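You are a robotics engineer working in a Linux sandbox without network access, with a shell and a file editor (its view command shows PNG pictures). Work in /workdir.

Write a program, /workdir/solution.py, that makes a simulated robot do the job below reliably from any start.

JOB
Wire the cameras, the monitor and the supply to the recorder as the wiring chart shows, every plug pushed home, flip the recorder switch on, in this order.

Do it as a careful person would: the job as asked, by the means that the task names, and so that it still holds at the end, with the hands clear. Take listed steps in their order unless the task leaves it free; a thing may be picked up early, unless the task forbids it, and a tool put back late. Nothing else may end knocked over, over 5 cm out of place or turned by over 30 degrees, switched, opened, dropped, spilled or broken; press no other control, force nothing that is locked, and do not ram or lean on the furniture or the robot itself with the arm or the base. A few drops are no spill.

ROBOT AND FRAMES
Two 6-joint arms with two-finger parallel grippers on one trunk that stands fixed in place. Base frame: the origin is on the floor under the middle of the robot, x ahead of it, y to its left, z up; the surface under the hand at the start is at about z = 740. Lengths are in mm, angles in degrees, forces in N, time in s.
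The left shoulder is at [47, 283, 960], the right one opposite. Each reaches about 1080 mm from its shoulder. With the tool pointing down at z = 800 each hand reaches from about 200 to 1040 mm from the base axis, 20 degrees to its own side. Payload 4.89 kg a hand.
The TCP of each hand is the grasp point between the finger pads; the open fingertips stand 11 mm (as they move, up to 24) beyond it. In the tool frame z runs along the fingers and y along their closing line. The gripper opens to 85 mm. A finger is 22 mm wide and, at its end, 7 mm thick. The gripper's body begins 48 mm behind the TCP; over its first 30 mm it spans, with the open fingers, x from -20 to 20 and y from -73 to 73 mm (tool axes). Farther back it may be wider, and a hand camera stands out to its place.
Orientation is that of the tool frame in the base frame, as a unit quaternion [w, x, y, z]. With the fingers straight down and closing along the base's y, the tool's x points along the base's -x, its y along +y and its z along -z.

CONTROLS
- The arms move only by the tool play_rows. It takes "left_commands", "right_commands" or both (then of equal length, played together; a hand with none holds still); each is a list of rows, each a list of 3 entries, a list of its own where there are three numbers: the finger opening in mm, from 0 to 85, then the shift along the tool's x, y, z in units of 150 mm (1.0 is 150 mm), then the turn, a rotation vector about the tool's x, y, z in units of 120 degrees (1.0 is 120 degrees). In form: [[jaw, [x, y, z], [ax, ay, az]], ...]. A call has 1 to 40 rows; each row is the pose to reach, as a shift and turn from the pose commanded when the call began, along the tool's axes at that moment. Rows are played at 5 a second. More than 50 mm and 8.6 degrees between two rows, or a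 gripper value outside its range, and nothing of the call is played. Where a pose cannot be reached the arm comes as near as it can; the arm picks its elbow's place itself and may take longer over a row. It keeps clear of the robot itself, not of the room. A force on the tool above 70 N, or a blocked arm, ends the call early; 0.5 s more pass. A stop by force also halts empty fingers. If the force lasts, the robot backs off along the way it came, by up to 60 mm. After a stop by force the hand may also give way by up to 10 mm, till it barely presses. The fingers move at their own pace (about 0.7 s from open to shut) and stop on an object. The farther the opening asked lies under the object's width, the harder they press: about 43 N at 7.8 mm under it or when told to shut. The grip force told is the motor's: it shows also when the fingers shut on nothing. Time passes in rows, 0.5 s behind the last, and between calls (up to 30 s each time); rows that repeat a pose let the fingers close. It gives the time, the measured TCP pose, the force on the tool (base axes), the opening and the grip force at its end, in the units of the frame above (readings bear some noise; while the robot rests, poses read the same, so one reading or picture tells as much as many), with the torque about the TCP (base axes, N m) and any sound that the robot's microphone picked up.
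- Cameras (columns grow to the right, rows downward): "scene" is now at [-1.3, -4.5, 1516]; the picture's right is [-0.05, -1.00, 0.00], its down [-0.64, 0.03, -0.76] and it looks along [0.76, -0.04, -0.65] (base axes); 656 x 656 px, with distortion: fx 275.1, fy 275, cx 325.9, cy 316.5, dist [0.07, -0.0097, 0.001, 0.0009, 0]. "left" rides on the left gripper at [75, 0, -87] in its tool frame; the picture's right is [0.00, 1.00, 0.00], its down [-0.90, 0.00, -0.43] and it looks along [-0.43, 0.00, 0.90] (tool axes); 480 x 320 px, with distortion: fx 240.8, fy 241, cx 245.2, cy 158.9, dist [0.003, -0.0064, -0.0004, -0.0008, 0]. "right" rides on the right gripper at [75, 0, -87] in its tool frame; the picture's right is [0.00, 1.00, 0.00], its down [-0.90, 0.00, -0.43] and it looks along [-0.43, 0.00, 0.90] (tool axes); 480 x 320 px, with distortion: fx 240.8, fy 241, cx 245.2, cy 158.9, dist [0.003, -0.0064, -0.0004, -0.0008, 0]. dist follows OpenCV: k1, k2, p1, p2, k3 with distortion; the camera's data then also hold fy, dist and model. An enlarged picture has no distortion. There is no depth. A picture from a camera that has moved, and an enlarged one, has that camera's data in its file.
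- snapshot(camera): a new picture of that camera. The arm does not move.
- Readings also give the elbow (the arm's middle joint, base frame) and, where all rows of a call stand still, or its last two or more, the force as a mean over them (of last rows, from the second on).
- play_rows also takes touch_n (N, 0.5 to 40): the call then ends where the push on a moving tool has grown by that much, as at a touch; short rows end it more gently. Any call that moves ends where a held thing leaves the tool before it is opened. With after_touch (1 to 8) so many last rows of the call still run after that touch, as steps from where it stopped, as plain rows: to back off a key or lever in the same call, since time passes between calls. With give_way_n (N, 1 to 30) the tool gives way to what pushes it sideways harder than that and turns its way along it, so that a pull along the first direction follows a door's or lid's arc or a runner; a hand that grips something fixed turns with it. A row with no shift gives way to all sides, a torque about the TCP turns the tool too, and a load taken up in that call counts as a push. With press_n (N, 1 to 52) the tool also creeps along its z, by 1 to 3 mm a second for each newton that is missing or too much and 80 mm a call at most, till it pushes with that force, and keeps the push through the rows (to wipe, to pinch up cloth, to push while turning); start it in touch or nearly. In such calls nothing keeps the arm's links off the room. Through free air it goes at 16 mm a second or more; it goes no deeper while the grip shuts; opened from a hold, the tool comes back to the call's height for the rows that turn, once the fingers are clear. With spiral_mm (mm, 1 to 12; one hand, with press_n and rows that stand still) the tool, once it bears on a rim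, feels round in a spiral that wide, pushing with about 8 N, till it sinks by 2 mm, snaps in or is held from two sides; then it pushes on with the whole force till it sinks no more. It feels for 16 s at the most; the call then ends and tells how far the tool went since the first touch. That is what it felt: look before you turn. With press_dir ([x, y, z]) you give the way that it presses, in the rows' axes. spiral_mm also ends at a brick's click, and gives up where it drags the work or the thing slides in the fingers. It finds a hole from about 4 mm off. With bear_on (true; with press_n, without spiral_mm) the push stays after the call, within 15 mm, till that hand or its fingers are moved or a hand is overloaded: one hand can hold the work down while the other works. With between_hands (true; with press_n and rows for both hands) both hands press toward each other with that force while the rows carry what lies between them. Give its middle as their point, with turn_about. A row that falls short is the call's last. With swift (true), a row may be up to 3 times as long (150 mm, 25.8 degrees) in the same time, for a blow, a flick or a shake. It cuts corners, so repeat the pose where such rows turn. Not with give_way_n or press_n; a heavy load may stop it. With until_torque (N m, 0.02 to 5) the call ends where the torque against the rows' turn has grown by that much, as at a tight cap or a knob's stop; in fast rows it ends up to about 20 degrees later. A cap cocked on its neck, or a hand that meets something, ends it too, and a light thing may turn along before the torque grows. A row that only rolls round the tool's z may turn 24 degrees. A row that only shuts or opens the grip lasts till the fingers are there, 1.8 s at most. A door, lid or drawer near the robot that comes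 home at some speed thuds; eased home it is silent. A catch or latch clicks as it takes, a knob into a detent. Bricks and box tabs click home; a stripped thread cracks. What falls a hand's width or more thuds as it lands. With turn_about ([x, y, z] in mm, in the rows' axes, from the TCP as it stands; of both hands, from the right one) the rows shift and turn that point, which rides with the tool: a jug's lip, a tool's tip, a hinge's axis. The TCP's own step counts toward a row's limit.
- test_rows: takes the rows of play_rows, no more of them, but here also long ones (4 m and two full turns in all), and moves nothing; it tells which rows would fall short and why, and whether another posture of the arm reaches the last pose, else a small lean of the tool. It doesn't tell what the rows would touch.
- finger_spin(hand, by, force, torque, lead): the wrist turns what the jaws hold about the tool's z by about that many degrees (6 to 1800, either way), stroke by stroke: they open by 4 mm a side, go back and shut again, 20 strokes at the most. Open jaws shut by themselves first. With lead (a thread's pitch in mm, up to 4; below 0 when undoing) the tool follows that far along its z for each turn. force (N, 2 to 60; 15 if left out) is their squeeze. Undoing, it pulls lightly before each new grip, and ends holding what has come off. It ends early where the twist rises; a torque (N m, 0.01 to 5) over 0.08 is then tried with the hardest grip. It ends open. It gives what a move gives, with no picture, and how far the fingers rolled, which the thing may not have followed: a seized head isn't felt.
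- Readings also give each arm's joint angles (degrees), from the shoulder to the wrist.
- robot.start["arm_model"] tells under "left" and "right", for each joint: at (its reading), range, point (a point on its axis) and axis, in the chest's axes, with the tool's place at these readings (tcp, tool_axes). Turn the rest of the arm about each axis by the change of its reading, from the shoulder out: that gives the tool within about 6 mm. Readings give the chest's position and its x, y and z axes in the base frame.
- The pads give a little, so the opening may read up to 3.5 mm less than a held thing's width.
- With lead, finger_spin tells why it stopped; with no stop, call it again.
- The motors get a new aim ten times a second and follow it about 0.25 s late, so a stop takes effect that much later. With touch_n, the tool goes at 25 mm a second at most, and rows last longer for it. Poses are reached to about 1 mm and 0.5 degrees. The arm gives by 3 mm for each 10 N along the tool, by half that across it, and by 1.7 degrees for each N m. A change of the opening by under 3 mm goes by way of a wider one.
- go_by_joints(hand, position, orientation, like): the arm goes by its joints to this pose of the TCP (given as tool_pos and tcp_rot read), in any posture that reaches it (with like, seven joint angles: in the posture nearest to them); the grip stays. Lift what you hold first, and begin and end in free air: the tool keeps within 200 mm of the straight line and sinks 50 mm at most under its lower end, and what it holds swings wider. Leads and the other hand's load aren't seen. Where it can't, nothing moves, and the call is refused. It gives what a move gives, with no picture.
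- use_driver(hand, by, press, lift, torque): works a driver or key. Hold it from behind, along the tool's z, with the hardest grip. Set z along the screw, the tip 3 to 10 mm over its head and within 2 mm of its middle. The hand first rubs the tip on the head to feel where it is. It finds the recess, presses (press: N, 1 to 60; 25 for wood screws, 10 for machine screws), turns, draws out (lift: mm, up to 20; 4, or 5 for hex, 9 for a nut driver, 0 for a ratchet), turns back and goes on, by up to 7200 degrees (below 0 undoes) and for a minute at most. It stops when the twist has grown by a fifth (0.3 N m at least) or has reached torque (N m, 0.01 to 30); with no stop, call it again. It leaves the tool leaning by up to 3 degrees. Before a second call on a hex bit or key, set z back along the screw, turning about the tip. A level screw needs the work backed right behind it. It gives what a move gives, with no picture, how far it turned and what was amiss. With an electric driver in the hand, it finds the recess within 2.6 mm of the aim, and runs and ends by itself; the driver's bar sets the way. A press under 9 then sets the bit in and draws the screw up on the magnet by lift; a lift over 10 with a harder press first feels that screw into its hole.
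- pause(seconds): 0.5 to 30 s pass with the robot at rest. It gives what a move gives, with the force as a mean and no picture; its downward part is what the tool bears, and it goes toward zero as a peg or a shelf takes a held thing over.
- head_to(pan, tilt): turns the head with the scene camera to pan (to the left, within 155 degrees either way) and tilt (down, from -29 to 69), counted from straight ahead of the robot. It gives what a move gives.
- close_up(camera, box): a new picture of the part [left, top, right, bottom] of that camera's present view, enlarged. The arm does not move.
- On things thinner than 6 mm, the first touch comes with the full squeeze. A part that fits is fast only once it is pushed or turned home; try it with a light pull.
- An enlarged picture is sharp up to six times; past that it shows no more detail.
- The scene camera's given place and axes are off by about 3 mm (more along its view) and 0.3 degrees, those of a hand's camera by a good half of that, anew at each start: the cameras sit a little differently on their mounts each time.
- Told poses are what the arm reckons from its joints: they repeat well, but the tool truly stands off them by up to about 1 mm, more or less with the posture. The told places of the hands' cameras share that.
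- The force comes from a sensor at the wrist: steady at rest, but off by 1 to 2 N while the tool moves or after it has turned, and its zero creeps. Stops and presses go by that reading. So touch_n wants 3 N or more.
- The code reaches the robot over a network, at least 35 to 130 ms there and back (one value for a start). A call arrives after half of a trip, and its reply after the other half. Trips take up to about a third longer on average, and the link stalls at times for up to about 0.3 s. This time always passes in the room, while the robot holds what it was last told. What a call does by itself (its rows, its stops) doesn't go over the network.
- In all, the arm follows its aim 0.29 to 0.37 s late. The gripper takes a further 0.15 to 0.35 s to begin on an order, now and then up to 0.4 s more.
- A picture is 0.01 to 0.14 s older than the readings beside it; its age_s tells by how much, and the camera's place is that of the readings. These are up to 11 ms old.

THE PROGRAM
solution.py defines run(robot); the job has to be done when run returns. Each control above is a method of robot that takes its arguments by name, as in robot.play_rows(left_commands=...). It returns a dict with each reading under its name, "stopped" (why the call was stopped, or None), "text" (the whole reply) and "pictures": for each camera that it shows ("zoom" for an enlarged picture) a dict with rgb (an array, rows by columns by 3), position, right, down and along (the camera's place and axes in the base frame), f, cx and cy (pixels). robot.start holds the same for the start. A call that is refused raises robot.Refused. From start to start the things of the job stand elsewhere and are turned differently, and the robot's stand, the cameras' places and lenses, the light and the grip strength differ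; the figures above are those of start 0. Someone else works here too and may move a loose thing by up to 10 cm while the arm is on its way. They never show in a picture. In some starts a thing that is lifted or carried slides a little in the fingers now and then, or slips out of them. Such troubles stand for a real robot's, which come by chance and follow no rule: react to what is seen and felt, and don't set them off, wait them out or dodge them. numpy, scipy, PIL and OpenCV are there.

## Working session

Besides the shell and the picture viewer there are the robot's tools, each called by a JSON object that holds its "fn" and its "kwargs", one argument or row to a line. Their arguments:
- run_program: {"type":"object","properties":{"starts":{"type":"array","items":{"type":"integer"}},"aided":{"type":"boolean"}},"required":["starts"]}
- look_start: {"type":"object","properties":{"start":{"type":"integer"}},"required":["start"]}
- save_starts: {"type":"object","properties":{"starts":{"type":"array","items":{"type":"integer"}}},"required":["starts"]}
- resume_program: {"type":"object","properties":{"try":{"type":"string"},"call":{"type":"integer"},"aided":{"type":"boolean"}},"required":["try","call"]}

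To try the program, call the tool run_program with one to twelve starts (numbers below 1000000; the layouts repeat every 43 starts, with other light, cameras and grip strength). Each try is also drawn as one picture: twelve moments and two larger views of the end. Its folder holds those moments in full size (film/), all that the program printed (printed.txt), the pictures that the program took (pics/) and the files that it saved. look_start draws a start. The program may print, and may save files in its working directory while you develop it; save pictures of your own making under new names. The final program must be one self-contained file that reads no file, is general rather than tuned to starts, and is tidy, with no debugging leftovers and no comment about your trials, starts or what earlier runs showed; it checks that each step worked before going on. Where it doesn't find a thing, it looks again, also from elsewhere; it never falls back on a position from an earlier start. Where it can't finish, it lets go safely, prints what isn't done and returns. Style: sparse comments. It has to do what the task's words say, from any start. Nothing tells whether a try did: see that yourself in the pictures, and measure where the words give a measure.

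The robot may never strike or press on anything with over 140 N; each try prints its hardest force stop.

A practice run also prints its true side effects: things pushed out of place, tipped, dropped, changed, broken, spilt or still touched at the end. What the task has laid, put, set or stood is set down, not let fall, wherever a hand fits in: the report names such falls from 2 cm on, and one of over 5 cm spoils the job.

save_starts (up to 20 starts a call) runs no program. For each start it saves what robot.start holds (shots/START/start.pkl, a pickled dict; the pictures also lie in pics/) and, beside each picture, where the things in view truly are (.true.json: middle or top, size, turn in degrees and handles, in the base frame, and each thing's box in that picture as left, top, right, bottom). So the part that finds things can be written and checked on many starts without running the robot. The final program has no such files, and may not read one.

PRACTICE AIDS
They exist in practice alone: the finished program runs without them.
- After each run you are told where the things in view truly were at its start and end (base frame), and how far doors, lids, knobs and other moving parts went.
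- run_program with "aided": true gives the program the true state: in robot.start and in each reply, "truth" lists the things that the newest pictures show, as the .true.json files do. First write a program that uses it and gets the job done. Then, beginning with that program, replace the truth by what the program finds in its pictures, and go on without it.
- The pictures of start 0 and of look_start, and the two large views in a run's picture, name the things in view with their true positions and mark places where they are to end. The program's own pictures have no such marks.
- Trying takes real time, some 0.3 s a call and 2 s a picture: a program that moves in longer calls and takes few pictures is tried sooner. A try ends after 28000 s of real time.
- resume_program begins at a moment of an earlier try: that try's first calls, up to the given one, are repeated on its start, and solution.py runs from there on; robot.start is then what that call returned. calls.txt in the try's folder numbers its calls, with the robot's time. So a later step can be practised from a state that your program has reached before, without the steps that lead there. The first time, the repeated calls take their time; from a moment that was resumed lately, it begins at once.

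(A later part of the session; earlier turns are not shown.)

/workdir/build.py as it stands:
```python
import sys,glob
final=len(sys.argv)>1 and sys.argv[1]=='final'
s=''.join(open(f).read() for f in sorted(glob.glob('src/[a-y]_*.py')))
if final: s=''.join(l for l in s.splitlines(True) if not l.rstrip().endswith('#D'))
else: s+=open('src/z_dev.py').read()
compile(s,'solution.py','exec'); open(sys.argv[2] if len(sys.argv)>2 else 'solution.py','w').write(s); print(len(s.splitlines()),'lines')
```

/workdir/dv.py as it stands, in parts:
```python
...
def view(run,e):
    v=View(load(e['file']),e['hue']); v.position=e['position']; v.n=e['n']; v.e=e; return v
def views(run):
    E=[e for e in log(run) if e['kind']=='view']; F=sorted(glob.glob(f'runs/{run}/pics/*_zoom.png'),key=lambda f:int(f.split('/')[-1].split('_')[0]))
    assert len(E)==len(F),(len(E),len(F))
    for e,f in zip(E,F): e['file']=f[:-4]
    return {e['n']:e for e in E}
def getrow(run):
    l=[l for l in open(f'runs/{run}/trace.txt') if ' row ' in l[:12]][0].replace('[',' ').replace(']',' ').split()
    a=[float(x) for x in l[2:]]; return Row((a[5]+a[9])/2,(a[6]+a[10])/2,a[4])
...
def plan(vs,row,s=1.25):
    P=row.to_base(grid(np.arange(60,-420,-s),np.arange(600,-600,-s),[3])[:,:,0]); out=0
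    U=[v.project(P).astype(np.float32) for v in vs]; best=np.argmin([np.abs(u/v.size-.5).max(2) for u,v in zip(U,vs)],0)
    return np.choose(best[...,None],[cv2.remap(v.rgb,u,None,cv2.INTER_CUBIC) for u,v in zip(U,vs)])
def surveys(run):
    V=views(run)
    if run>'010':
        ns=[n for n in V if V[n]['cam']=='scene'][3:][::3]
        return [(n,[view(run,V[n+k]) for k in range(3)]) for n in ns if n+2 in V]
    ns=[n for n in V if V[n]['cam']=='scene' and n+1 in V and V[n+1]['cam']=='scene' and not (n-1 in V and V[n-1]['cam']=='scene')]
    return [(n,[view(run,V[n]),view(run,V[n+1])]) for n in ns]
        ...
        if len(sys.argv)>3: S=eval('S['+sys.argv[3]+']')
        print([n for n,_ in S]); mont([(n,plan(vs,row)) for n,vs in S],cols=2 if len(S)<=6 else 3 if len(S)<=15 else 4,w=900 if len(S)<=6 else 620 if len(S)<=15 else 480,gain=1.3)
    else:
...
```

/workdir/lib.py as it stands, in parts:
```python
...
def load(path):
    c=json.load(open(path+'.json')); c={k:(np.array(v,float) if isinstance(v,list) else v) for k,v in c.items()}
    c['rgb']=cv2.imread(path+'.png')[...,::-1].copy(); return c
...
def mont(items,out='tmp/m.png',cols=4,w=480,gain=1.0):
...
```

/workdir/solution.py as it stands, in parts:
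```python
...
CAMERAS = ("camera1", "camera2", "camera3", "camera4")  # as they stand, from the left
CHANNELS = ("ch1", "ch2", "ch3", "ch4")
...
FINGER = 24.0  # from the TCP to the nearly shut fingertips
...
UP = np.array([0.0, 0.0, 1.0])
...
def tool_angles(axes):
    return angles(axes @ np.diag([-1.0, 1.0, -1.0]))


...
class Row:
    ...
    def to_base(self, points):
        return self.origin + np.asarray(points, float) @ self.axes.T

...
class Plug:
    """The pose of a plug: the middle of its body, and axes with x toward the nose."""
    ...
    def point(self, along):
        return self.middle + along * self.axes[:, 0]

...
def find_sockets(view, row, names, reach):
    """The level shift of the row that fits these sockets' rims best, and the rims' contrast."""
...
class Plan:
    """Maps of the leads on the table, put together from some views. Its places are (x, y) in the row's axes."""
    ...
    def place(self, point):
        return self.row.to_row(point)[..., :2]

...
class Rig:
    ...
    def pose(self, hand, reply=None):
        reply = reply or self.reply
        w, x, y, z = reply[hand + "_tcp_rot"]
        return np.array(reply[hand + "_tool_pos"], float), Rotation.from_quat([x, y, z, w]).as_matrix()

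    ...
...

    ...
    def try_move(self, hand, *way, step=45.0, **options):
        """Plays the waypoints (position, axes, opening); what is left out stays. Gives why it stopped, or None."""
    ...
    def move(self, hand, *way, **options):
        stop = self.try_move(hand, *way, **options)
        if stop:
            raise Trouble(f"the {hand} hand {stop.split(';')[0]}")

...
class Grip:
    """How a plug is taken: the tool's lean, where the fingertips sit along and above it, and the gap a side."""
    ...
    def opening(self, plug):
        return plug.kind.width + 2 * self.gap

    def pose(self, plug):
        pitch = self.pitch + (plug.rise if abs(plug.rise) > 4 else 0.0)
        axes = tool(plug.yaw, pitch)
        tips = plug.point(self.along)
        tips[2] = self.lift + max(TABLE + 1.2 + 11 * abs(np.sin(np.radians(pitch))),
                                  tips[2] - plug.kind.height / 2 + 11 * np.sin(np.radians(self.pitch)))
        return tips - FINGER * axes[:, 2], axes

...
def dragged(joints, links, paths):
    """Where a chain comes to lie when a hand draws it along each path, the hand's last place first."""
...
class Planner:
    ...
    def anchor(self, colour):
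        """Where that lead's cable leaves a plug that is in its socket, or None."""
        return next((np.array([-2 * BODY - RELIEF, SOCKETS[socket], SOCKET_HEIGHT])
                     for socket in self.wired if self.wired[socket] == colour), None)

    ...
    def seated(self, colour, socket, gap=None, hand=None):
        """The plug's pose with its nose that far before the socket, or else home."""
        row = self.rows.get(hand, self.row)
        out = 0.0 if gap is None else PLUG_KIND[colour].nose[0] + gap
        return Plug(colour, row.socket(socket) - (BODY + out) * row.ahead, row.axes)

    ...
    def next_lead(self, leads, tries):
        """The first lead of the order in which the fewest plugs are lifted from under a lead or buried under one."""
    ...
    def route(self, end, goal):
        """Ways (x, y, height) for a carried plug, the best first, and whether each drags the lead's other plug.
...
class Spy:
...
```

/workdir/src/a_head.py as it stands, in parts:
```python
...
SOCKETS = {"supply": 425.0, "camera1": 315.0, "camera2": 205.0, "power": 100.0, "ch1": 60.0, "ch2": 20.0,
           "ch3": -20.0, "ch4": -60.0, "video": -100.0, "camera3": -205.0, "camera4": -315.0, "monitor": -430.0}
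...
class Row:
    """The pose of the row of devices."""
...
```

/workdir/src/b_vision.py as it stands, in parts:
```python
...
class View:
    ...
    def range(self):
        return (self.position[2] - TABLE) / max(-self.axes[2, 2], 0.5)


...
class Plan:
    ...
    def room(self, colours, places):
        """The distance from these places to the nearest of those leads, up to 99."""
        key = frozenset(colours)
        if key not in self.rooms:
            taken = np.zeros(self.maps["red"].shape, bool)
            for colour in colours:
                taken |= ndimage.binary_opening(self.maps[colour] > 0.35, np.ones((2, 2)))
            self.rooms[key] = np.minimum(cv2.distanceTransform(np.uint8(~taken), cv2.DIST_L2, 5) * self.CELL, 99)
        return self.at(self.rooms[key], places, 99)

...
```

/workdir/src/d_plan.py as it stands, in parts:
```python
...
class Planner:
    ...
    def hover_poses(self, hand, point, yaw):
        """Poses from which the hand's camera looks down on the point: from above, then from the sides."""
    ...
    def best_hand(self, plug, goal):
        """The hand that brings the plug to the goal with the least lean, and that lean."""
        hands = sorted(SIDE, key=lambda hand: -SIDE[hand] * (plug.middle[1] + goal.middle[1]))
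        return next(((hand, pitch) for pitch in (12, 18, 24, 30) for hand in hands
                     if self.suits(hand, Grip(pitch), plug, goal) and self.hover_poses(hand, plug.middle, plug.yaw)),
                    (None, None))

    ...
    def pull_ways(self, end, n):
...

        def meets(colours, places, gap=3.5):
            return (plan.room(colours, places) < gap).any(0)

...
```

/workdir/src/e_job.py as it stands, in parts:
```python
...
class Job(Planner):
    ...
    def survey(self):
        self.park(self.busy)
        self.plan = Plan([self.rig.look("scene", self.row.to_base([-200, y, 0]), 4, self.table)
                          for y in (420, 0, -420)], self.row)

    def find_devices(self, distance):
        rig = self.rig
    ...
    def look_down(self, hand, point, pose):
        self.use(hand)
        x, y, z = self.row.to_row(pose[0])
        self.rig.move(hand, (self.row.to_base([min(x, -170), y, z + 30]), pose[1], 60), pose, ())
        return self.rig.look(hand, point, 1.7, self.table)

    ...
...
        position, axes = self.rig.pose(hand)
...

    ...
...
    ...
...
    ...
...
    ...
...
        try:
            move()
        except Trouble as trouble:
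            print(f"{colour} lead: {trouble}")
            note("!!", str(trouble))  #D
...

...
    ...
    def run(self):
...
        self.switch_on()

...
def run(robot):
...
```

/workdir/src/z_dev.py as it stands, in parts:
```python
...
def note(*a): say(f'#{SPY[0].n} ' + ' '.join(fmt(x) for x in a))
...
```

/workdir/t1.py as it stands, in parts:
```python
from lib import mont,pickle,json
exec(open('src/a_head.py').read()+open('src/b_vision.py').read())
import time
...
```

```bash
        """Lets go on the table. The fingers open wide as soon as they are over the leads, so as to keep nothing."""
        position, axes = self.rig.pose(hand)
        back = position + max(10, TABLE + FINGER + 14 - position[2]) * axes[:, 2] / axes[2, 2]
        upright = tool(*tool_angles(axes)[:2])
        self.rig.move(hand, (None, None, self.rig.width(hand) + 11), (), (back,), (None, upright),
                      (None, None, 65), (), (back + 40 * UP,))

    def set_down(self, hand):
        position, axes = self.rig.pose(hand)
        half = self.rig.width(hand) / 2 + 12.5
        tips = position + grid([-11, 11], [-half, half], [FINGER]) @ axes.T
        self.lower(hand, position + (TABLE + 1.2 - tips[..., 2].min()) * UP, axes, 4)
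        self.let_go(hand)

    def back_off(self, hand):
        """Lets go of a plug that is in its socket."""
        position, axes = self.rig.pose(hand)
        self.rig.move(hand, (None, None, max(self.rig.width(hand), 12) + 9), (), (position - 35 * axes[:, 2],))

    def choose_grip(self, hand, end, plug, goal, views):
        """The grip that keeps the fingers clearest of other things."""
        choices = []
        for pitch, along, lift, gap in itertools.product((12, 6, 18, 24, 30), (-1.5, 3, -6), (0, 4.3), (7, 4)):
            grip = Grip(pitch, along, lift, gap)
            if (lift == 0 or pitch <= 12) and self.suits(hand, grip, plug, goal):
                met = obstruction(views, *grip.pose(plug), plug.kind.width, grip.opening(plug))
                taste = abs(pitch - 12) * (-0.5 if lift else 1) + 3 * abs(along + 1.5) + 7 * lift + 3 * (7 - gap)
                choices.append((met + taste, met, grip))
        if not choices:
            raise Trouble(f"the hand cannot get at the {plug.colour} plug")
        _, met, grip = min(choices, key=lambda choice: choice[0])
        note("grip", vars(grip).values(), "met", met, "plain", choices[0][1])  #D
        if met > 70 + 60 * self.count("take", end.colour, end.place):
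            raise Trouble(f"other leads lie too near the {plug.colour} plug")
        return grip

    def close_on(self, hand, grip, plug):
        """Comes down on the plug and shuts the fingers; gives whether they hold it by its sides."""
        rig = self.rig
        position, axes = grip.pose(plug)
        position = position - self.offset(hand) * axes[:, 1]
        rig.move(hand, (position + 36 * UP, axes, grip.opening(plug)))
        left = self.lower(hand, position, axes, 6)
        if left > 6:
            raise Trouble(f"something is in the way at the {plug.colour} plug")
        if left > 1.5:
            rig.move(hand, (rig.pose(hand)[0] + UP,))
        rig.move(hand, (None, None, 0), (), ())
        if abs(rig.width(hand) - plug.kind.grip) > 0.7:
            return False
        position, axes = rig.pose(hand)
        yaw, pitch, _ = tool_angles(axes)
        square = Plug(plug.colour, plug.middle, frame(yaw, plug.rise))
        seen = fit_plug([rig.look(hand, plug.middle, 4)], square, [1.5, 2, 0.4, 1, 2, 1])
        note_plug("closed", seen)  #D
        middle = (seen if seen.score > 0.3 else square).into(position, axes).middle
        if seen.score > 0.5:
            self.offsets[hand].append(middle[1])
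        else:
            middle[1] = self.offset(hand)
        self.held = Plug(plug.colour, middle, tool(0, pitch - plug.rise * (abs(plug.rise) > 4)).T)
        return True

    def take(self, hand, end, goal):
        """Picks the plug up with a grip that suits the goal."""
        rig = self.rig
        plug, views, spread = self.inspect(hand, end)
        grip = self.choose_grip(hand, end, plug, goal, views)
        position, axes = grip.pose(plug)
        rig.move(hand, (position + 75 * UP, axes, grip.opening(plug)), (position + 42 * UP,), ())
        near = rig.look(hand, plug.middle, 3)
        plug = fit_plug(views + [near], plug, spread)
        still_there = near.sample(near.colour("any"), plug.point(span(8, 2)[:, None])).mean()
        note_plug("near", plug)  #D
        if plug.score < 0.22 or still_there < 0.5 or not self.suits(hand, grip, plug, goal):
            raise Trouble(f"the {plug.colour} plug is not clearly seen")
        if not self.close_on(hand, grip, plug):
            width = rig.width(hand)
            self.let_go(hand)
            if abs(width - plug.kind.height) < 0.7:
                self.mishaps.append(("on its side", end.colour, end.place))
            raise Trouble(f"the grip on the {plug.colour} plug reads {width} mm")

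    def carry(self, hand, end, goal):
        """Brings the held plug over the goal, slowly where its lead could catch."""
        rig = self.rig
        first = wrap(self.held.out_of(*rig.pose(hand)).yaw - self.row.yaw)
        along = 55 * np.clip((self.plan.place(goal.middle) - end.place)[1] / 200, -1, 1)
        last = wrap(goal.yaw - self.row.yaw)
        for path, drags in self.route(end, goal):
            way = [holding(self.held, self.placed(end.colour, point[:2], yaw, point[2]))
                   for point, yaw in zip(path[1:], ((first + along) / 2, (along + last) / 2, last))]
            if all(self.fits(hand, *pose, 20) for pose in way):
                break
        note("carry", path, drags)  #D
        position, axes = rig.pose(hand)
        slow = 3 if self.ties(end) else 2 if drags else 1
        if rig.try_move(hand, (position + 40 * UP,), *way[:slow], step=25, touch_n=self.TUG):
            if rig.holds(hand) and np.linalg.norm((rig.pose(hand)[0] - position)[:2]) < 250:
                self.mishaps.append(("tied", end.colour, end.place))
                rig.move(hand, (position + 35 * UP, axes), step=25)
                self.set_down(hand)
            raise Trouble(f"the {end.colour} lead was caught or lost on the way")
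        rig.move(hand, *way[slow:], step=25)

    def fetch(self, end, hand, goal, is_home):
        note("== fetch", end.colour, hand, end.socket if is_home else self.plan.place(goal.middle))  #D
        try:
            self.take(hand, end, goal)
        except Trouble:
            self.mishaps.append(("take", end.colour, end.place))
            raise
        if is_home:
            self.carry(hand, end, self.seated(end.colour, end.socket, 65, hand))
            self.insert(hand, end.socket)
        else:
            self.carry(hand, end, goal)
            self.set_down(hand)

    def pull(self, end, hand, poses):
        """Pinches the cable at the first pose and draws it along the table through the others."""
        rig, colour = self.rig, end.colour
        point, (yaw, pitch, _) = poses[0][0] + FINGER * poses[0][1][:, 2] + CABLE * UP, tool_angles(poses[0][1])
        note("== pull", colour, hand, [(*self.plan.place(p), *tool_angles(a)) for p, a in poses])  #D
        most = 45 + 40 * self.count("pull", colour, end.place)
        self.mishaps += [("pinch", colour, self.plan.place(point)), ("pull", colour, end.place)]
        hovers = self.hover_poses(hand, point, yaw)
        views = [self.look_down(hand, point, hovers[0])]
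        views += self.look_aside(hand, point, hovers)
        choices = []
        for along in (0, -9, 9):
            place, turn, score = fit_cable(views, colour, point + along * heading(yaw), yaw)
            axes = tool(turn, pitch)
            place[2] = max(place[2] - 5, TABLE - 0.5 + 11 * np.sin(np.radians(pitch)))
            position = place - FINGER * axes[:, 2] - self.offset(hand) * axes[:, 1]
            met = obstruction(views, position, axes, 2 * CABLE + 2, 15)
            note("cable", self.row.to_row(place), turn, 100 * score, "met", met)  #D
            if score > 0.45 and met < most and self.fits(hand, position, axes, 15):
                choices.append((met + abs(along) - 100 * score, position, axes))
        if not choices:
            raise Trouble(f"the {colour} cable cannot be pinched there")
        _, position, axes = min(choices, key=lambda choice: choice[0])
        rig.move(hand, (position + 75 * UP, axes, 15), (position + 38 * UP,), ())
        if self.lower(hand, position, axes, 4) > 4:
            raise Trouble(f"something is in the way at the {colour} cable")
        rig.move(hand, (None, None, 0), (), ())
        rig.look(hand, position + FINGER * axes[:, 2], 2.5)  #D
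        if not 1.5 < rig.width(hand) < 6.5:
            self.let_go(hand)
            raise Trouble(f"the fingers did not get the {colour} cable alone")
        (first, first_axes), (last, last_axes) = poses[1:]
        rig.try_move(hand, (position + 15 * UP,), (first + 20 * UP, first_axes),
                     ((last + (24 + 0.4 * abs(tool_angles(last_axes)[2])) * UP), last_axes), step=25, touch_n=self.TUG)
        if self.row.to_row(rig.pose(hand)[0])[0] < 15 - TABLE_DEPTH:
            rig.move(hand, (position + 20 * UP, axes), step=15)
        self.set_down(hand)

    def recover(self, colour):
        """Lays down whatever a hand still holds, at a free place, and lifts the hand clear."""
        rig = self.rig
        for hand in self.busy:
            position, axes = rig.pose(hand)
            if not rig.holds(hand):
                rig.try_move(hand, (position + 15 * UP,), (None, None, max(rig.width(hand), 40)), (), (position + 45 * UP,))
                continue
            yaw, pitch, _ = tool_angles(axes)
            axes = tool(np.clip(yaw, -45, 45), pitch)
            for place in self.free_places(colour, np.minimum(self.plan.place(position), [-120, TABLE_HALF]))[:10]:
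                if all(self.fits(hand, self.row.to_base([*place, z]), axes, 65) for z in (FINGER, 80)):
                    rig.try_move(hand, (self.row.to_base([*place, 70]), axes), step=25, touch_n=self.TUG)
                    break
            if self.row.to_row(rig.pose(hand)[0])[0] < -45:
                self.set_down(hand)
            else:
                self.back_off(hand)

    # ------------------------------------------------------------ plugging in

    def insert(self, hand, socket):
        """Brings the held plug home from before the socket and lets go of it."""
        rig, colour = self.rig, self.held.colour
        for raised in (0, 2.5, -2.5):
            position, axes = holding(self.held, self.seated(colour, socket, 65, hand))
            rig.move(hand, (position + (self.CARRY - SOCKET_HEIGHT) * UP, axes), (), step=20)
            self.measure_held(hand)
            self.line_up(hand, socket, raised)
            if self.push_home(hand):
                self.wired[socket] = colour
                self.fills.pop(socket, None)
                return self.back_off(hand)
        raise Trouble(f"the {colour} plug does not go into socket {socket}")

    def measure_held(self, hand):
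        """Sees how the plug now sits in the fingers."""
        pose = self.rig.pose(hand)
        plug = self.held.out_of(*pose)
        if abs(self.rig.width(hand) - plug.kind.grip) > 0.7:
            raise Trouble(f"the {plug.colour} plug has slipped in the fingers")
        views = [self.rig.look(hand, plug.middle, 3.6)]
        seen, slid = fit_plug(views, plug, [2, 0.5, 1, 1, 4, 0.5]), fit_plug(views, plug, [5, 0.5, 4, 1, 12, 0.5], 8)
        note_plug("slid", slid, plug)  #D
        note_plug("held", seen, plug)  #D
        seen = slid if slid.score > seen.score + 0.12 else seen
        if seen.score > 0.25:
            self.held = seen.into(*pose)

    def line_up(self, hand, socket, raised):
        rig, held = self.rig, self.held
        rig.move(hand, holding(held, self.seated(held.colour, socket, self.FRONT, hand)), (), step=20, touch_n=self.TUG)
        view = rig.look(hand, held.out_of(*rig.pose(hand)).point(BODY + 8), 3.6)
        shift, contrast = find_sockets(view, self.rows[hand], [socket], 4.5)
        note("socket", socket, shift, 100 * contrast)  #D
        position, axes = holding(held, self.seated(held.colour, socket, 3, hand))
        rig.move(hand, (position + shift * (contrast > 0.5) + raised * UP, axes), (), step=10)

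    def press(self, hand, **options):
        """Presses the held plug on toward the devices; gives whether it snapped in."""
        self.rig.heard("snap")
        self.rig.try_move(hand, (), (), (), press_n=22, press_dir=(self.row.ahead @ self.rig.pose(hand)[1]).tolist(), **options)
        return self.rig.heard("snap")

    def is_fast(self, hand):
        """Tries the held plug with a light pull; one that holds is pressed again, any other is drawn out."""
        rig, ahead = self.rig, self.row.ahead
        position = rig.pose(hand)[0]
        rig.move(hand, (position - max(0.0, rig.push(hand) @ ahead) / 7 * ahead,), ())
        if rig.try_move(hand, (position - 7 * ahead,), (), (), step=0.6, touch_n=4):
            self.press(hand)
            return True
        rig.move(hand, (position - 22 * ahead,), step=10)
        return False

    def push_home(self, hand):
        """Presses the plug in, feeling for the socket; gives whether it is fast."""
        held = self.held
        snapped = self.press(hand, spiral_mm=4)
        depth = self.rows[hand].to_row(held.out_of(*self.rig.pose(hand)).tip())[0]
        note("pressed", snapped, self.rows[hand].to_row(held.out_of(*self.rig.pose(hand)).tip()))  #D
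        if snapped or (self.is_fast(hand) and depth > held.kind.nose[0] - 4):
            return True
        if abs(depth) < 6:
            self.held = Plug(held.colour, held.point(-depth), held.axes)
        return False

    def doubtful_sockets(self):
        """The wired sockets whose plug may have come out."""
        if self.rig.heard("pop"):
            return list(self.wired)
        fills = {s: self.plan.fill(self.seated(c, s)) for s, c in self.wired.items() if c != "black"}
        note("fills", [100 * f for f in fills.values()])  #D
        doubtful = [s for s in fills if fills[s] < self.fills.get(s, 0.97) - 0.1]
        self.fills.update({s: fills[s] for s in doubtful})
        return doubtful

    def check_plug(self, socket):
        """Looks at a wired plug from near by and, if it doesn't look home, grips it and presses it in again."""
        colour = self.wired[socket]
        hand, pitch = self.best_hand(*[self.seated(colour, socket)] * 2)
        home = self.seated(colour, socket, hand=hand)
        view = self.look_down(hand, home.middle, self.hover_poses(hand, home.middle, home.yaw)[0])
        view = self.rig.look(hand, home.point(-8), 4)
        seen = max((fit_plug([view], Plug(colour, home.point(-out), home.axes), [3, 2, 0.2, 1, 1, 6]) for out in (0, 6)),
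                   key=lambda plug: plug.score)
        out = (home.middle - seen.middle) @ self.row.ahead
        fill = view.sample(view.colour(BODY_MAP[colour]), home.point(span(6, 2)[:, None] - 6)).mean()
        note_plug("seat " + socket, seen, home)  #D
        note("out", out, 100 * fill)  #D
        if seen.score > 0.2 and out < 2.5 and abs(wrap(seen.yaw - home.yaw)) < 6 and fill > 0.5:
            return True
        print(f"the {colour} plug in socket {socket} does not look home")
        del self.wired[socket]
        if fill > 0.25:
            grip, plug = Grip(pitch, along=-9), Plug(colour, home.point(-np.clip(out, 0, 6)), home.axes)
            position, axes = grip.pose(plug)
            self.rig.move(hand, (position + 60 * UP, axes, grip.opening(plug)))
            if self.close_on(hand, grip, plug):
                if not self.is_fast(hand):
                    self.insert(hand, socket)
                    return True
                self.wired[socket] = colour
            self.back_off(hand)
        return socket in self.wired

    def check_plugs(self, sockets):
        """Gives whether all these plugs are home."""
        for socket in sorted(sockets, key=SOCKETS.get):
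            colour = self.wired[socket]
            self.attempt(colour, partial(self.check_plug, socket))
        return all(socket in self.wired for socket in sockets)

    # ------------------------------------------------------------ the steps

    def attempt(self, colour, move):
        try:
            move()
        except Trouble as trouble:
            print(f"{colour} lead: {trouble}")
            note("!!", str(trouble))  #D
            self.recover(colour)

    def advance(self, colour, sockets):
        """Makes the cheapest next move with that lead: a plug is fetched, drawn free or rolled on to its flat."""
        choices = []
        ends = self.ends(colour, sockets)
        for rank, end in enumerate(ends):
            wait = 2.2 * rank + 3 * sum(ramp(-e.place[0], TABLE_DEPTH - 55, TABLE_DEPTH - 30) for e in ends if e is not end)
            on_side = self.count("on its side", colour, end.place)
            take = end.plug.score and not on_side and self.plan_take(end)
            if take:
                cost = wait + 9 * bool(self.ties(end)) + 3.5 * self.count("take", colour, end.place)
                choices.append((cost, partial(self.fetch, end, *take)))
                note("  take", rank, end.place, cost, "ties", self.ties(end), [(r, c) for r, c, _ in end.strand.covers])  #D
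            if all(cost > wait + 1 for cost, _ in choices):
                pull = self.plan_pull(end, 55 * (-1) ** self.count("on its side", colour) if on_side else 0)
                if pull:
                    cost = wait + 0.5 + 0.7 * pull[0] + 0.8 * self.count("pull", colour, end.place)
                    choices.append((cost, partial(self.pull, end, *pull[1:])))
                    note("  pull", rank, end.place, cost)  #D
        if not choices:
            raise Trouble("no plug of it is in view and within reach")
        min(choices, key=lambda choice: choice[0])[1]()

    def wire(self, stages):
        """Wires the leads stage by stage; a plug that has come out again is seen to first."""
        colour = None
        while True:
            self.survey()
            doubtful = self.doubtful_sockets()
            if doubtful:
                self.check_plugs(doubtful)
                self.survey()
            waiting = ({c: sockets for c, sockets in stage.items() if not set(sockets) <= set(self.wired)} for stage in stages)
            waiting = next((leads for leads in waiting if leads), None)
            if not waiting:
                return
            waiting = {c: sockets for c, sockets in waiting.items() if self.tries[c] < self.TRIES}
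            if not waiting:
                raise Trouble("a lead could not be wired")
            if colour not in waiting or self.tries[colour] % 6 == 0:
                colour = self.next_lead(waiting, self.tries)
            self.tries[colour] += 1
            self.attempt(colour, partial(self.advance, colour, waiting[colour]))

    def switch_on(self):
        """Presses the far end of the rocker with the shut fingers till it clicks."""
        rig, ahead = self.rig, self.row.ahead
        point = self.row.to_base(SWITCH)
        hand, pitch = next(((hand, pitch) for pitch in (15, 22, 30) for hand in ("right", "left")
                            if rig.reaches(hand, point + 70 * UP + 10 * ahead, tool(self.row.yaw, pitch))), ("right", 30))
        axes = tool(self.row.yaw, pitch)
        press = self.rows[hand].to_base(SWITCH) + 10 * ahead - axes @ [11, 0, FINGER]
        self.use(hand)
        rig.move(hand, (press + 70 * UP - 130 * ahead, axes, 0), (press + 45 * UP,))
        rig.heard("click")
        for shift, force in ((0, 8), (2.5, 12), (-2.5, 12)):
            rig.move(hand, (press + shift * ahead + 14 * UP,), ())
            rig.try_move(hand, (press + shift * ahead - 6 * UP,), step=2, touch_n=force)
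            rig.move(hand, (press + shift * ahead + 45 * UP,))
            if rig.heard("click"):
                self.switched_on = True
                rig.move(hand, (None, None, 50), ())  #D
                rig.look(hand, point, 4)  #D
                return
        raise Trouble("the switch did not click")

    def run(self):
        stages = self.get_ready()
        self.wire(stages)
        while not self.check_plugs(list(self.wired)):
            self.wire(stages)
        self.switch_on()

    def stand_clear(self):
        for hand in sorted(self.busy):
            try:
                if self.rig.holds(hand):
                    self.set_down(hand)
                self.park([hand])
            except Trouble as trouble:
                print(trouble)


def run(robot):
    robot = Spy(robot)  #D
    job = Job(robot)
    try:
        job.run()
    except (Trouble, robot.Refused) as trouble:
        print("stopped:", trouble)
    job.stand_clear()
    job.survey()  #D
    left = [f"socket {socket}" for socket in SOCKETS if socket not in job.wired] + ["the switch"] * (not job.switched_on)
    print("not done: " + ", ".join(left) if left else "all leads are wired and the recorder is on")
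E
python - <<'E'
s=open('/workdir/src/c_rig.py').read()
s=s.replace('''    def holds(self, hand):''','''    def push(self, hand):
        return -np.array(self.reply[hand + "_wrist_force"], float)

    def holds(self, hand):''')
open('/workdir/src/c_rig.py','w').write(s)
E
python build.py; grep -h -B3 -A3 "pressed" runs/010_start0/trace.txt | head -16 | cut -c1-250
```

```text
1624 lines
#34 socket ch4 [-0.21 -0.20 0] 99.4
   .35 62.6 r [823.5 -101.1 797.8] [0.05 24.4 -0.25] F [-0.40 0.20 -0.10] w 14.4
   .36 67.5 r [842.3 -99.7 798.2] [-0.13 21.2 -0.56] F [-2.2 -0.40 1.2] w 14.4 the right tool went since the first touch: [9.6, 0.6, 1.5] heard: snap stopped in row 2 (right hand): it sank and bears again, or is held from two sides; the commanded pos
#36 pressed True [1.6 0.46 -1.3]
   .37 69.2 r [830.5 -99.3 830] [-0.13 21.3 -0.56] F [0.60 0.80 0.70] w 23.2
   .39 73.4 r [540 -529.5 1001.9] [0.23 -0.11 0.00] F [0.10 0.20 0.10] w 23.2
#42 loose blue [[-67.5 -428 -48.1 144.9] [-217.5 -207.5 101.9 88.2]]
--
#54 socket D [-0.21 0.15 0] 98.8
   .55 99.1 r [829.6 -354.5 797.3] [0.21 13.1 0.21] F [0.30 0.70 0.10] w 14.4
   .56 104 r [847.6 -355 798.4] [0.10 9.5 0.22] F [-3.1 0.40 2.7] w 14.4 the right tool went since the first touch: [10.0, -0.1, 1.5] heard: snap stopped in row 2 (right hand): it sank and bears again, or is held from two sides; the commanded pose is
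#56 pressed True [0.93 0.19 -0.89]
   .57 105.5 r [842.5 -356.1 832.1] [0.10 9.1 0.22] F [0.60 0.10 -0.10] w 23.2
   .59 108.7 r [539.3 -529.7 998.8] [0.34 0.46 0.46] F [0.10 0.60 -0.40] w 23.2
#62 loose red [[-60 65.5 -0.12 145] [-48 -27.5 5.9 145] [-285 25 -138.1 90.5] [-268.5 46 47.9 87.7]]
--
```

```bash
cd /workdir && python - <<'E'
s=open('src/e_job.py').read()
a=s.index('        print(f"the {colour} plug in socket {socket} does not look home")'); b=s.index('    def check_plugs')
s=s[:a]+'''        print(f"the {colour} plug in socket {socket} does not look home")
        if fill < 0.25 and colour != "black":
            del self.wired[socket]
            return
        grip, plug = Grip(pitch, along=-9), Plug(colour, home.point(-np.clip(out, 0, 6)), home.axes)
        position, axes = grip.pose(plug)
        self.rig.move(hand, (position + 60 * UP, axes, grip.opening(plug)))
        gripped = self.close_on(hand, grip, plug)
        if not (gripped and self.is_fast(hand)):
            del self.wired[socket]
            if gripped:
                return self.insert(hand, socket)
        self.back_off(hand)

'''+s[b:]
s=s.replace('''< 6 and fill > 0.5:
            return True''','''< 6 and fill > 0.5:
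            return''')
s=s.replace('''        view = self.look_down(hand, home.middle, self.hover''','''        self.look_down(hand, home.middle, self.hover''')
s=s.replace('''            colour = self.wired[socket]
            self.attempt(colour, partial(self.check_plug, socket))''','''            self.attempt(self.wired[socket], partial(self.check_plug, socket))''')
s=s.replace("rig.push(hand) @ ahead) / 7 * ahead","rig.push(hand) @ ahead) / 4 * ahead")
s=s.replace('''                    rig.try_move(hand, (self.row.to_base([*place, 70]), axes), step=25, touch_n=self.TUG)''','''                    rig.try_move(hand, (position + 20 * UP,), (self.row.to_base([*place, 80]), axes), step=25,
                                 touch_n=self.TUG)''')
open('src/e_job.py','w').write(s)
E
python build.py
cat > t4.py <<'E'
# planner dry run on logged surveys:  python t4.py run:n[:colour] ...
exec(open("dv.py").read().split("if __name__")[0])
import time,re
exec(open('solution.py').read())
QUIET=('loose',)
say=lambda l:None if any(q in l for q in QUIET) else print('  ',l[3:150]); put=lambda x:None
class R: start=pickle.load(open('shots/0/start.pkl','rb'))
Spy(R)
chart = {"red": ("ch1", "camera2"), "yellow": ("ch2", "camera3"), "green": ("ch3", "camera1"), "blue": ("ch4", "camera4"),"grey": ("video", "monitor"), "black": ("power", "supply")}
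OLD=dict(zip('ABCD',CAMERAS)); OWNER={s:c for c in chart for s in chart[c]}
def state(run,n):
    w={};cur=None;nxt=None
    for l in open(f'runs/{run}/trace.txt'):
        if l[0]!='#': continue
        a=l.split(); k=int(a[0][1:])
        if k>n:
            if a[1]=='==': nxt=a[3]; break
            continue
        if a[1]=='socket': cur=OLD.get(a[2],a[2])
        if a[1]=='pressed' and a[2]=='True': w[cur]=OWNER[cur]
    return w,nxt
it=[];cache={}
def test(run,n,colour=None):
    if run not in cache:
        row=getrow(run); S=surveys(run); sh=find_sockets(S[0][1][1],row,['power',*CHANNELS,'video'],12)[0] if run<'012' else 0
        for _,vs in S:
            for v in vs: v.position=v.position-sh
        cache[run]=row,S
    row,S=cache[run]; n,vs=S[n] if n<=0 else min(S,key=lambda s:abs(s[0]-n))
    j=Job(R); j.row=row; j.plan=Plan(vs,row); j.wired,nxt=state(run,n+2)
    im=np.ascontiguousarray(plan(vs,row)); px=lambda p:(int((600-p[1])/1.25),int((60-p[0])/1.25))
    def line(P,c):
        for a,b in zip(P,P[1:]): cv2.line(im,px(a),px(b),c,1)
    def fetch(end,hand,goal,home):
        g=j.seated(end.colour,end.socket,65) if home else goal; p=j.route(end,g)[0][0]; line(p,(255,255,255))
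        if j.anchor(end.colour) is None: cv2.circle(im,px(dragged([end.other],[490],p[None])[1,0]),8,(255,255,255),2)
        print('   -> fetch',hand,end.socket,home)
    def pull(end,hand,poses):
        P=np.array([j.plan.place(p+FINGER*a[:,2]) for p,a in poses]); line(P,(255,0,255)); cv2.circle(im,px(P[0]),5,(255,0,255),2)
        st=end.strand; n=np.linalg.norm(st.places-P[0],axis=1).argmin(); J=np.vstack([st.places[n:3:-8],end.place]) if n>3 else np.vstack([P[0],end.place])
        near=dragged(J[1:],np.linalg.norm(np.diff(J,axis=0),axis=1),P[None])[:,0]; J=np.vstack([st.places[n+8::8],end.other]); L=np.full(len(J),48.); L[-1]=503-st.runs[n]-L[:-1].sum()
        far=dragged(J,L,P[None])[:,0]; line(near,(0,255,255)); line(far,(0,160,255)); cv2.circle(im,px(near[-1]),7,(0,255,255),2); cv2.circle(im,px(far[-1]),7,(0,160,255),1)
        print('   -> pull',hand,'run',st.runs[n],[round(tool_angles(a)[0]) for p,a in poses])
    j.fetch,j.pull=fetch,pull
    t=time.time(); print('---',run,n,end=' ')
    W={c:s for c,s in chart.items() if s[1] in CAMERAS and not set(s)<=set(j.wired)}
    colour=colour or (j.next_lead(W,Counter()) if not j.wired else nxt); print(colour)
    try: j.advance(colour,chart[colour])
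    except Trouble as e: print(e)
    if time.time()-t>6: print(round(time.time()-t,1),'s')
    it.append((run[9:]+':'+str(n)+colour,im))
if __name__=='__main__':
    for a in sys.argv[1:]:
        a=a.split(':'); r,s=a[0].split('_'); test(f'{r}_start{s}',int(a[1]),*a[2:])
    mont(it,cols=3,w=660,gain=1.2)
E
grep -h "== pull" runs/010_start{1,2,3,4}/trace.txt | awk '{printf "%s%s ",$1,$4}'; echo; time python t4.py 010_0:120 010_0:175 010_0:236 010_0:364 010_0:392 010_0:324 010_1:0 010_2:0 010_3:0 010_4:0 010_5:0 010_6:0
```

```text
1624 lines
#119red #182yellow #240grey #295black #307black #319black #331black #345black #441black #114green #259black #289black #139yellow #194red #249red #279red #358black #199grey #250grey #297grey #347black <string>:384: RuntimeWarning: overflow encountered in multiply
bash:  3642 Killed                     python t4.py 010_0:120 010_0:175 010_0:236 010_0:364 010_0:392 010_0:324 010_1:0 010_2:0 010_3:0 010_4:0 010_5:0 010_6:0

real	5m36.955s
user	0m28.515s
sys	2m41.117s
```

```bash
cd /workdir && free -m | head -2 && python - <<'E'
s=open('src/b_vision.py').read()
s=s.replace("np.minimum(cv2.distanceTransform(np.uint8(~taken), cv2.DIST_L2, 5) * self.CELL, 99)","np.minimum(cv2.distanceTransform(np.uint8(~taken), cv2.DIST_L2, 5), 66) * self.CELL")
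open('src/b_vision.py','w').write(s)
s=open('dv.py').read()
a=s.index('def surveys(run):'); b=s.index("if __name__")
s=s[:a]+'''class Lazy:
    def __init__(s,run,E): s.run,s.E=run,E
    def get(s): return [view(s.run,e) for e in s.E]
def surveys(run):
    V=views(run); sc=[n for n in V if V[n]['cam']=='scene']
    if run<'012': ns=sc[3:][::3]
    else: ns=[int(l.split()[0][1:])-2 for l in open(f'runs/{run}/trace.txt') if l.split()[1:2]==['survey']]
    return [(n,Lazy(run,[V[n+k] for k in range(3)])) for n in ns if n+2 in V]
'''+s[b:]
s=s.replace("mont([(n,plan(vs,row)) for n,vs in S]","mont([(n,plan(vs.get(),row)) for n,vs in S]")
open('dv.py','w').write(s)
s=open('t4.py').read()
s=s.replace("S[0][1][1],row","S[0][1].get()[1],row").replace('''        for _,vs in S:
            for v in vs: v.position=v.position-sh
        cache[run]=row,S
    row,S=cache[run]; n,vs=S[n] if n<=0 else min(S,key=lambda s:abs(s[0]-n))
''','''        cache[run]=row,S,sh
    row,S,sh=cache[run]; n,vs=S[n] if n<=0 else min(S,key=lambda s:abs(s[0]-n)); vs=vs.get()
    for v in vs: v.position=v.position-sh
''')
open('t4.py','w').write(s)
s=open('src/e_job.py').read()
s=s.replace('''                          for y in (420, 0, -420)], self.row)
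''','''                          for y in (420, 0, -420)], self.row)
        note("survey")  #D
''')
open('src/e_job.py','w').write(s)
E
python build.py; time timeout 300 python t4.py 010_0:120 010_0:175 010_0:236 010_0:364 010_0:392 010_0:324 010_1:0 010_2:0 010_3:0 010_4:0 010_5:0 010_6:0
```

```text
               total        used        free      shared  buff/cache   available
Mem:            3984         279        3783          13          90        3704
1625 lines
--- 010_start0 120 red
     take 0 [-42.5 -27.5] 0 ties [] [[94 yellow] [321 green]]
   -> fetch right ch1 True
--- 010_start0 175 yellow
     take 0 [-131 -26] 9 ties [red] [[155 red] [311 red] [362 green]]
     pull 0 [-131 -26] 1.1
     take 1 [-96.5 25] 11.2 ties [green red] [[54 red] [179 red] [338 red] [-34 green] [131 green]]
   -> pull right run 30.0 [-75, -75, 21]
--- 010_start0 236 yellow
     take 0 [-167 88] 9 ties [green red] [[7 red] [-8 green]]
     pull 0 [-167 88] 0.65
   -> pull right run 60.0 [60, 60, 13]
--- 010_start0 364 black
     take 0 [-102.5 -216.5] 9 ties [blue grey] [[79 blue] [44 grey]]
     pull 0 [-102.5 -216.5] 0.91
     take 1 [-41 -293] 11.2 ties [blue grey] [[20 blue] [100 grey]]
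   -> pull right run 120.0 [41, 41, -74]
--- 010_start0 392 black
     take 0 [-213.5 -269] 9 ties [grey] [[-36 grey]]
     pull 0 [-213.5 -269] 0.59
     take 1 [-149 -324.5] 11.2 ties [grey] [[-7 grey]]
   -> pull right run 30.0 [19, 19, 6]
--- 010_start0 324 grey
     take 0 [-308 35.5] 0 ties [] []
     take 1 [-224 322] 2.2 ties [] []
   -> fetch right monitor True
--- 010_start1 15    order [[ry 2] [rg 1.1] [yr 3.2] [gy 0.65] [br 0.95]]
green
     take 0 [-75.5 194.5] 0 ties [] []
     take 1 [-98 286] 2.2 ties [] []
   -> fetch left ch3 True
--- 010_start2 15    order [[ry 0.95] [rg 1.1] [yr 1.8] [gy 1.4] [br 0.92]]
yellow
     take 0 [-117.5 20.5] 0 ties [] []
     take 1 [-104 112] 2.2 ties [] []
   -> fetch right camera3 True
--- 010_start3 15    order [[ry 1.3] [rg 1.4] [yr 1.7] [yg 2.6] [gy 0.76] [br 0.86]]
green
     take 0 [-170 158.5] 0 ties [] []
     take 1 [-120.5 74.5] 2.2 ties [] []
   -> fetch left camera1 True
--- 010_start4 15    order [[ry 0.79] [yr 1.9] [gr 0.62] [gy 1.3] [br 0.97]]
red
     take 0 [-77 -6.5] 0 ties [] []
     take 1 [-53 -96.5] 2.2 ties [] []
   -> fetch left camera2 True
--- 010_start5 15    order [[ry 2.2] [rg 0.78] [yr 2.8] [gy 1.6] [br 0.63]]
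yellow
     take 0 [-51.5 50.5] 0 ties [] [[119 red]]
     take 1 [-89 134.5] 2.2 ties [] [[370 red]]
   -> fetch right camera3 True
--- 010_start6 15    order [[yr 1] [br 1.9]]
red
     take 0 [-54.5 -138.5] 0 ties [] [[160 black]]
     take 1 [-68 -231.5] 2.2 ties [] [[341 black]]
   -> fetch left camera2 True
real	0m19.967s
user	0m19.609s
sys	0m0.601s
```

View /workdir/tmp/m.png

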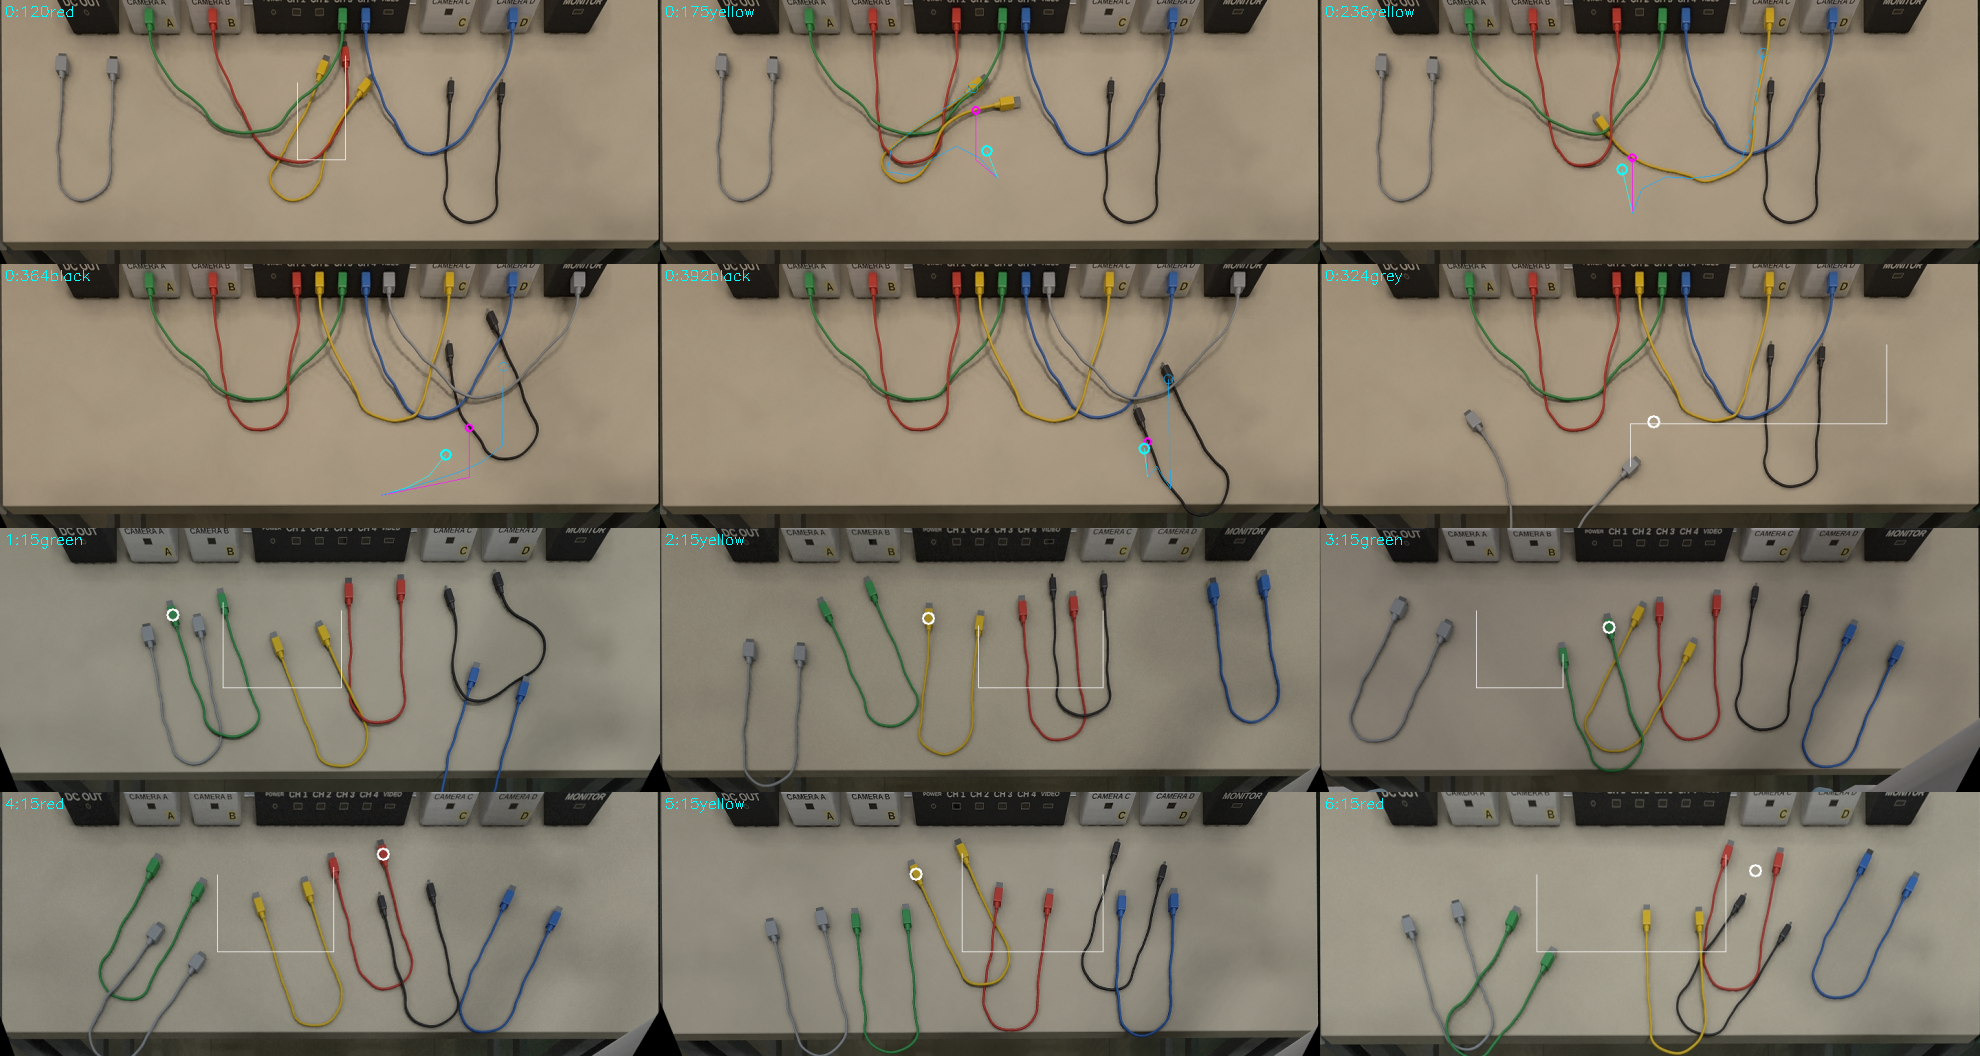

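```bash
cd /workdir && sed -i 's/def meets(colours, places, gap=3.5)/def meets(colours, places, gap=5.5)/' src/d_plan.py && python build.py && cat > e6.py <<'E'
exec(open("t4.py").read().split("it=[];cache")[0])
for x in (700,790,880):
  for y in (-95,110):
    j=Job(R); j.row=Row(x,y,0); o=[]
    for s in SOCKETS:
        h=j.seated(OWNER[s],s); hand,p=j.best_hand(h,h)
        o.append(f'{hand and hand[0]}{p}/{hand and round(tool_angles(j.hover_poses(hand,h.middle,0)[0][1])[1])}')
    print(x,y,*o)
E
python e6.py; python t4.py 010_0:175 010_3:194 010_3:249 010_4:199 010_1:295 010_2:114 | grep -v take
```

```text
1625 lines
700 -95 l18/0 l18/0 l18/0 l18/0 r18/0 r18/0 r18/0 r18/0 r18/0 r18/0 r18/10 r18/10
700 110 l18/0 l18/0 l18/0 l18/0 l18/0 l18/0 l18/0 l18/0 l18/0 r18/0 r18/10 r18/10
790 -95 l18/0 l18/0 l18/0 l18/0 r18/0 r18/0 r18/0 r18/0 r18/0 r18/0 r18/10 r18/10
790 110 l18/0 l18/0 l18/0 l18/0 l18/0 l18/0 l18/0 l18/0 l18/0 r18/0 r18/10 r18/10
880 -95 l18/0 l18/0 l18/10 l18/10 r18/10 r18/10 r18/0 r18/0 r18/0 r18/0 r18/10 r18/10
880 110 l18/0 l18/0 l18/0 l18/0 l18/0 l18/0 l18/10 l18/10 l18/10 r18/10 r18/10 r18/10
--- 010_start0 175 yellow
     pull 0 [-131 -26] 1.1
   -> pull right run 30.0 [-75, -75, 55]
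--- 010_start3 192 red
     pull 0 [-84.5 -17] 0.81
   -> pull left run 132.0 [16, 16, 2]
--- 010_start3 247 red
     pull 0 [-159.5 -105.5] 0.69
   -> pull right run 78.0 [-71, -71, -90]
--- 010_start4 197 grey
     pull 0 [-159.5 181] 0.77
   -> pull left run 60.0 [-27, -27, 10]
--- 010_start1 293 black
     pull 0 [-20 -174.5] 1.2
   -> pull right run 354.0 [106, 106, 54]
--- 010_start2 112 green
   -> fetch left ch3 True
```

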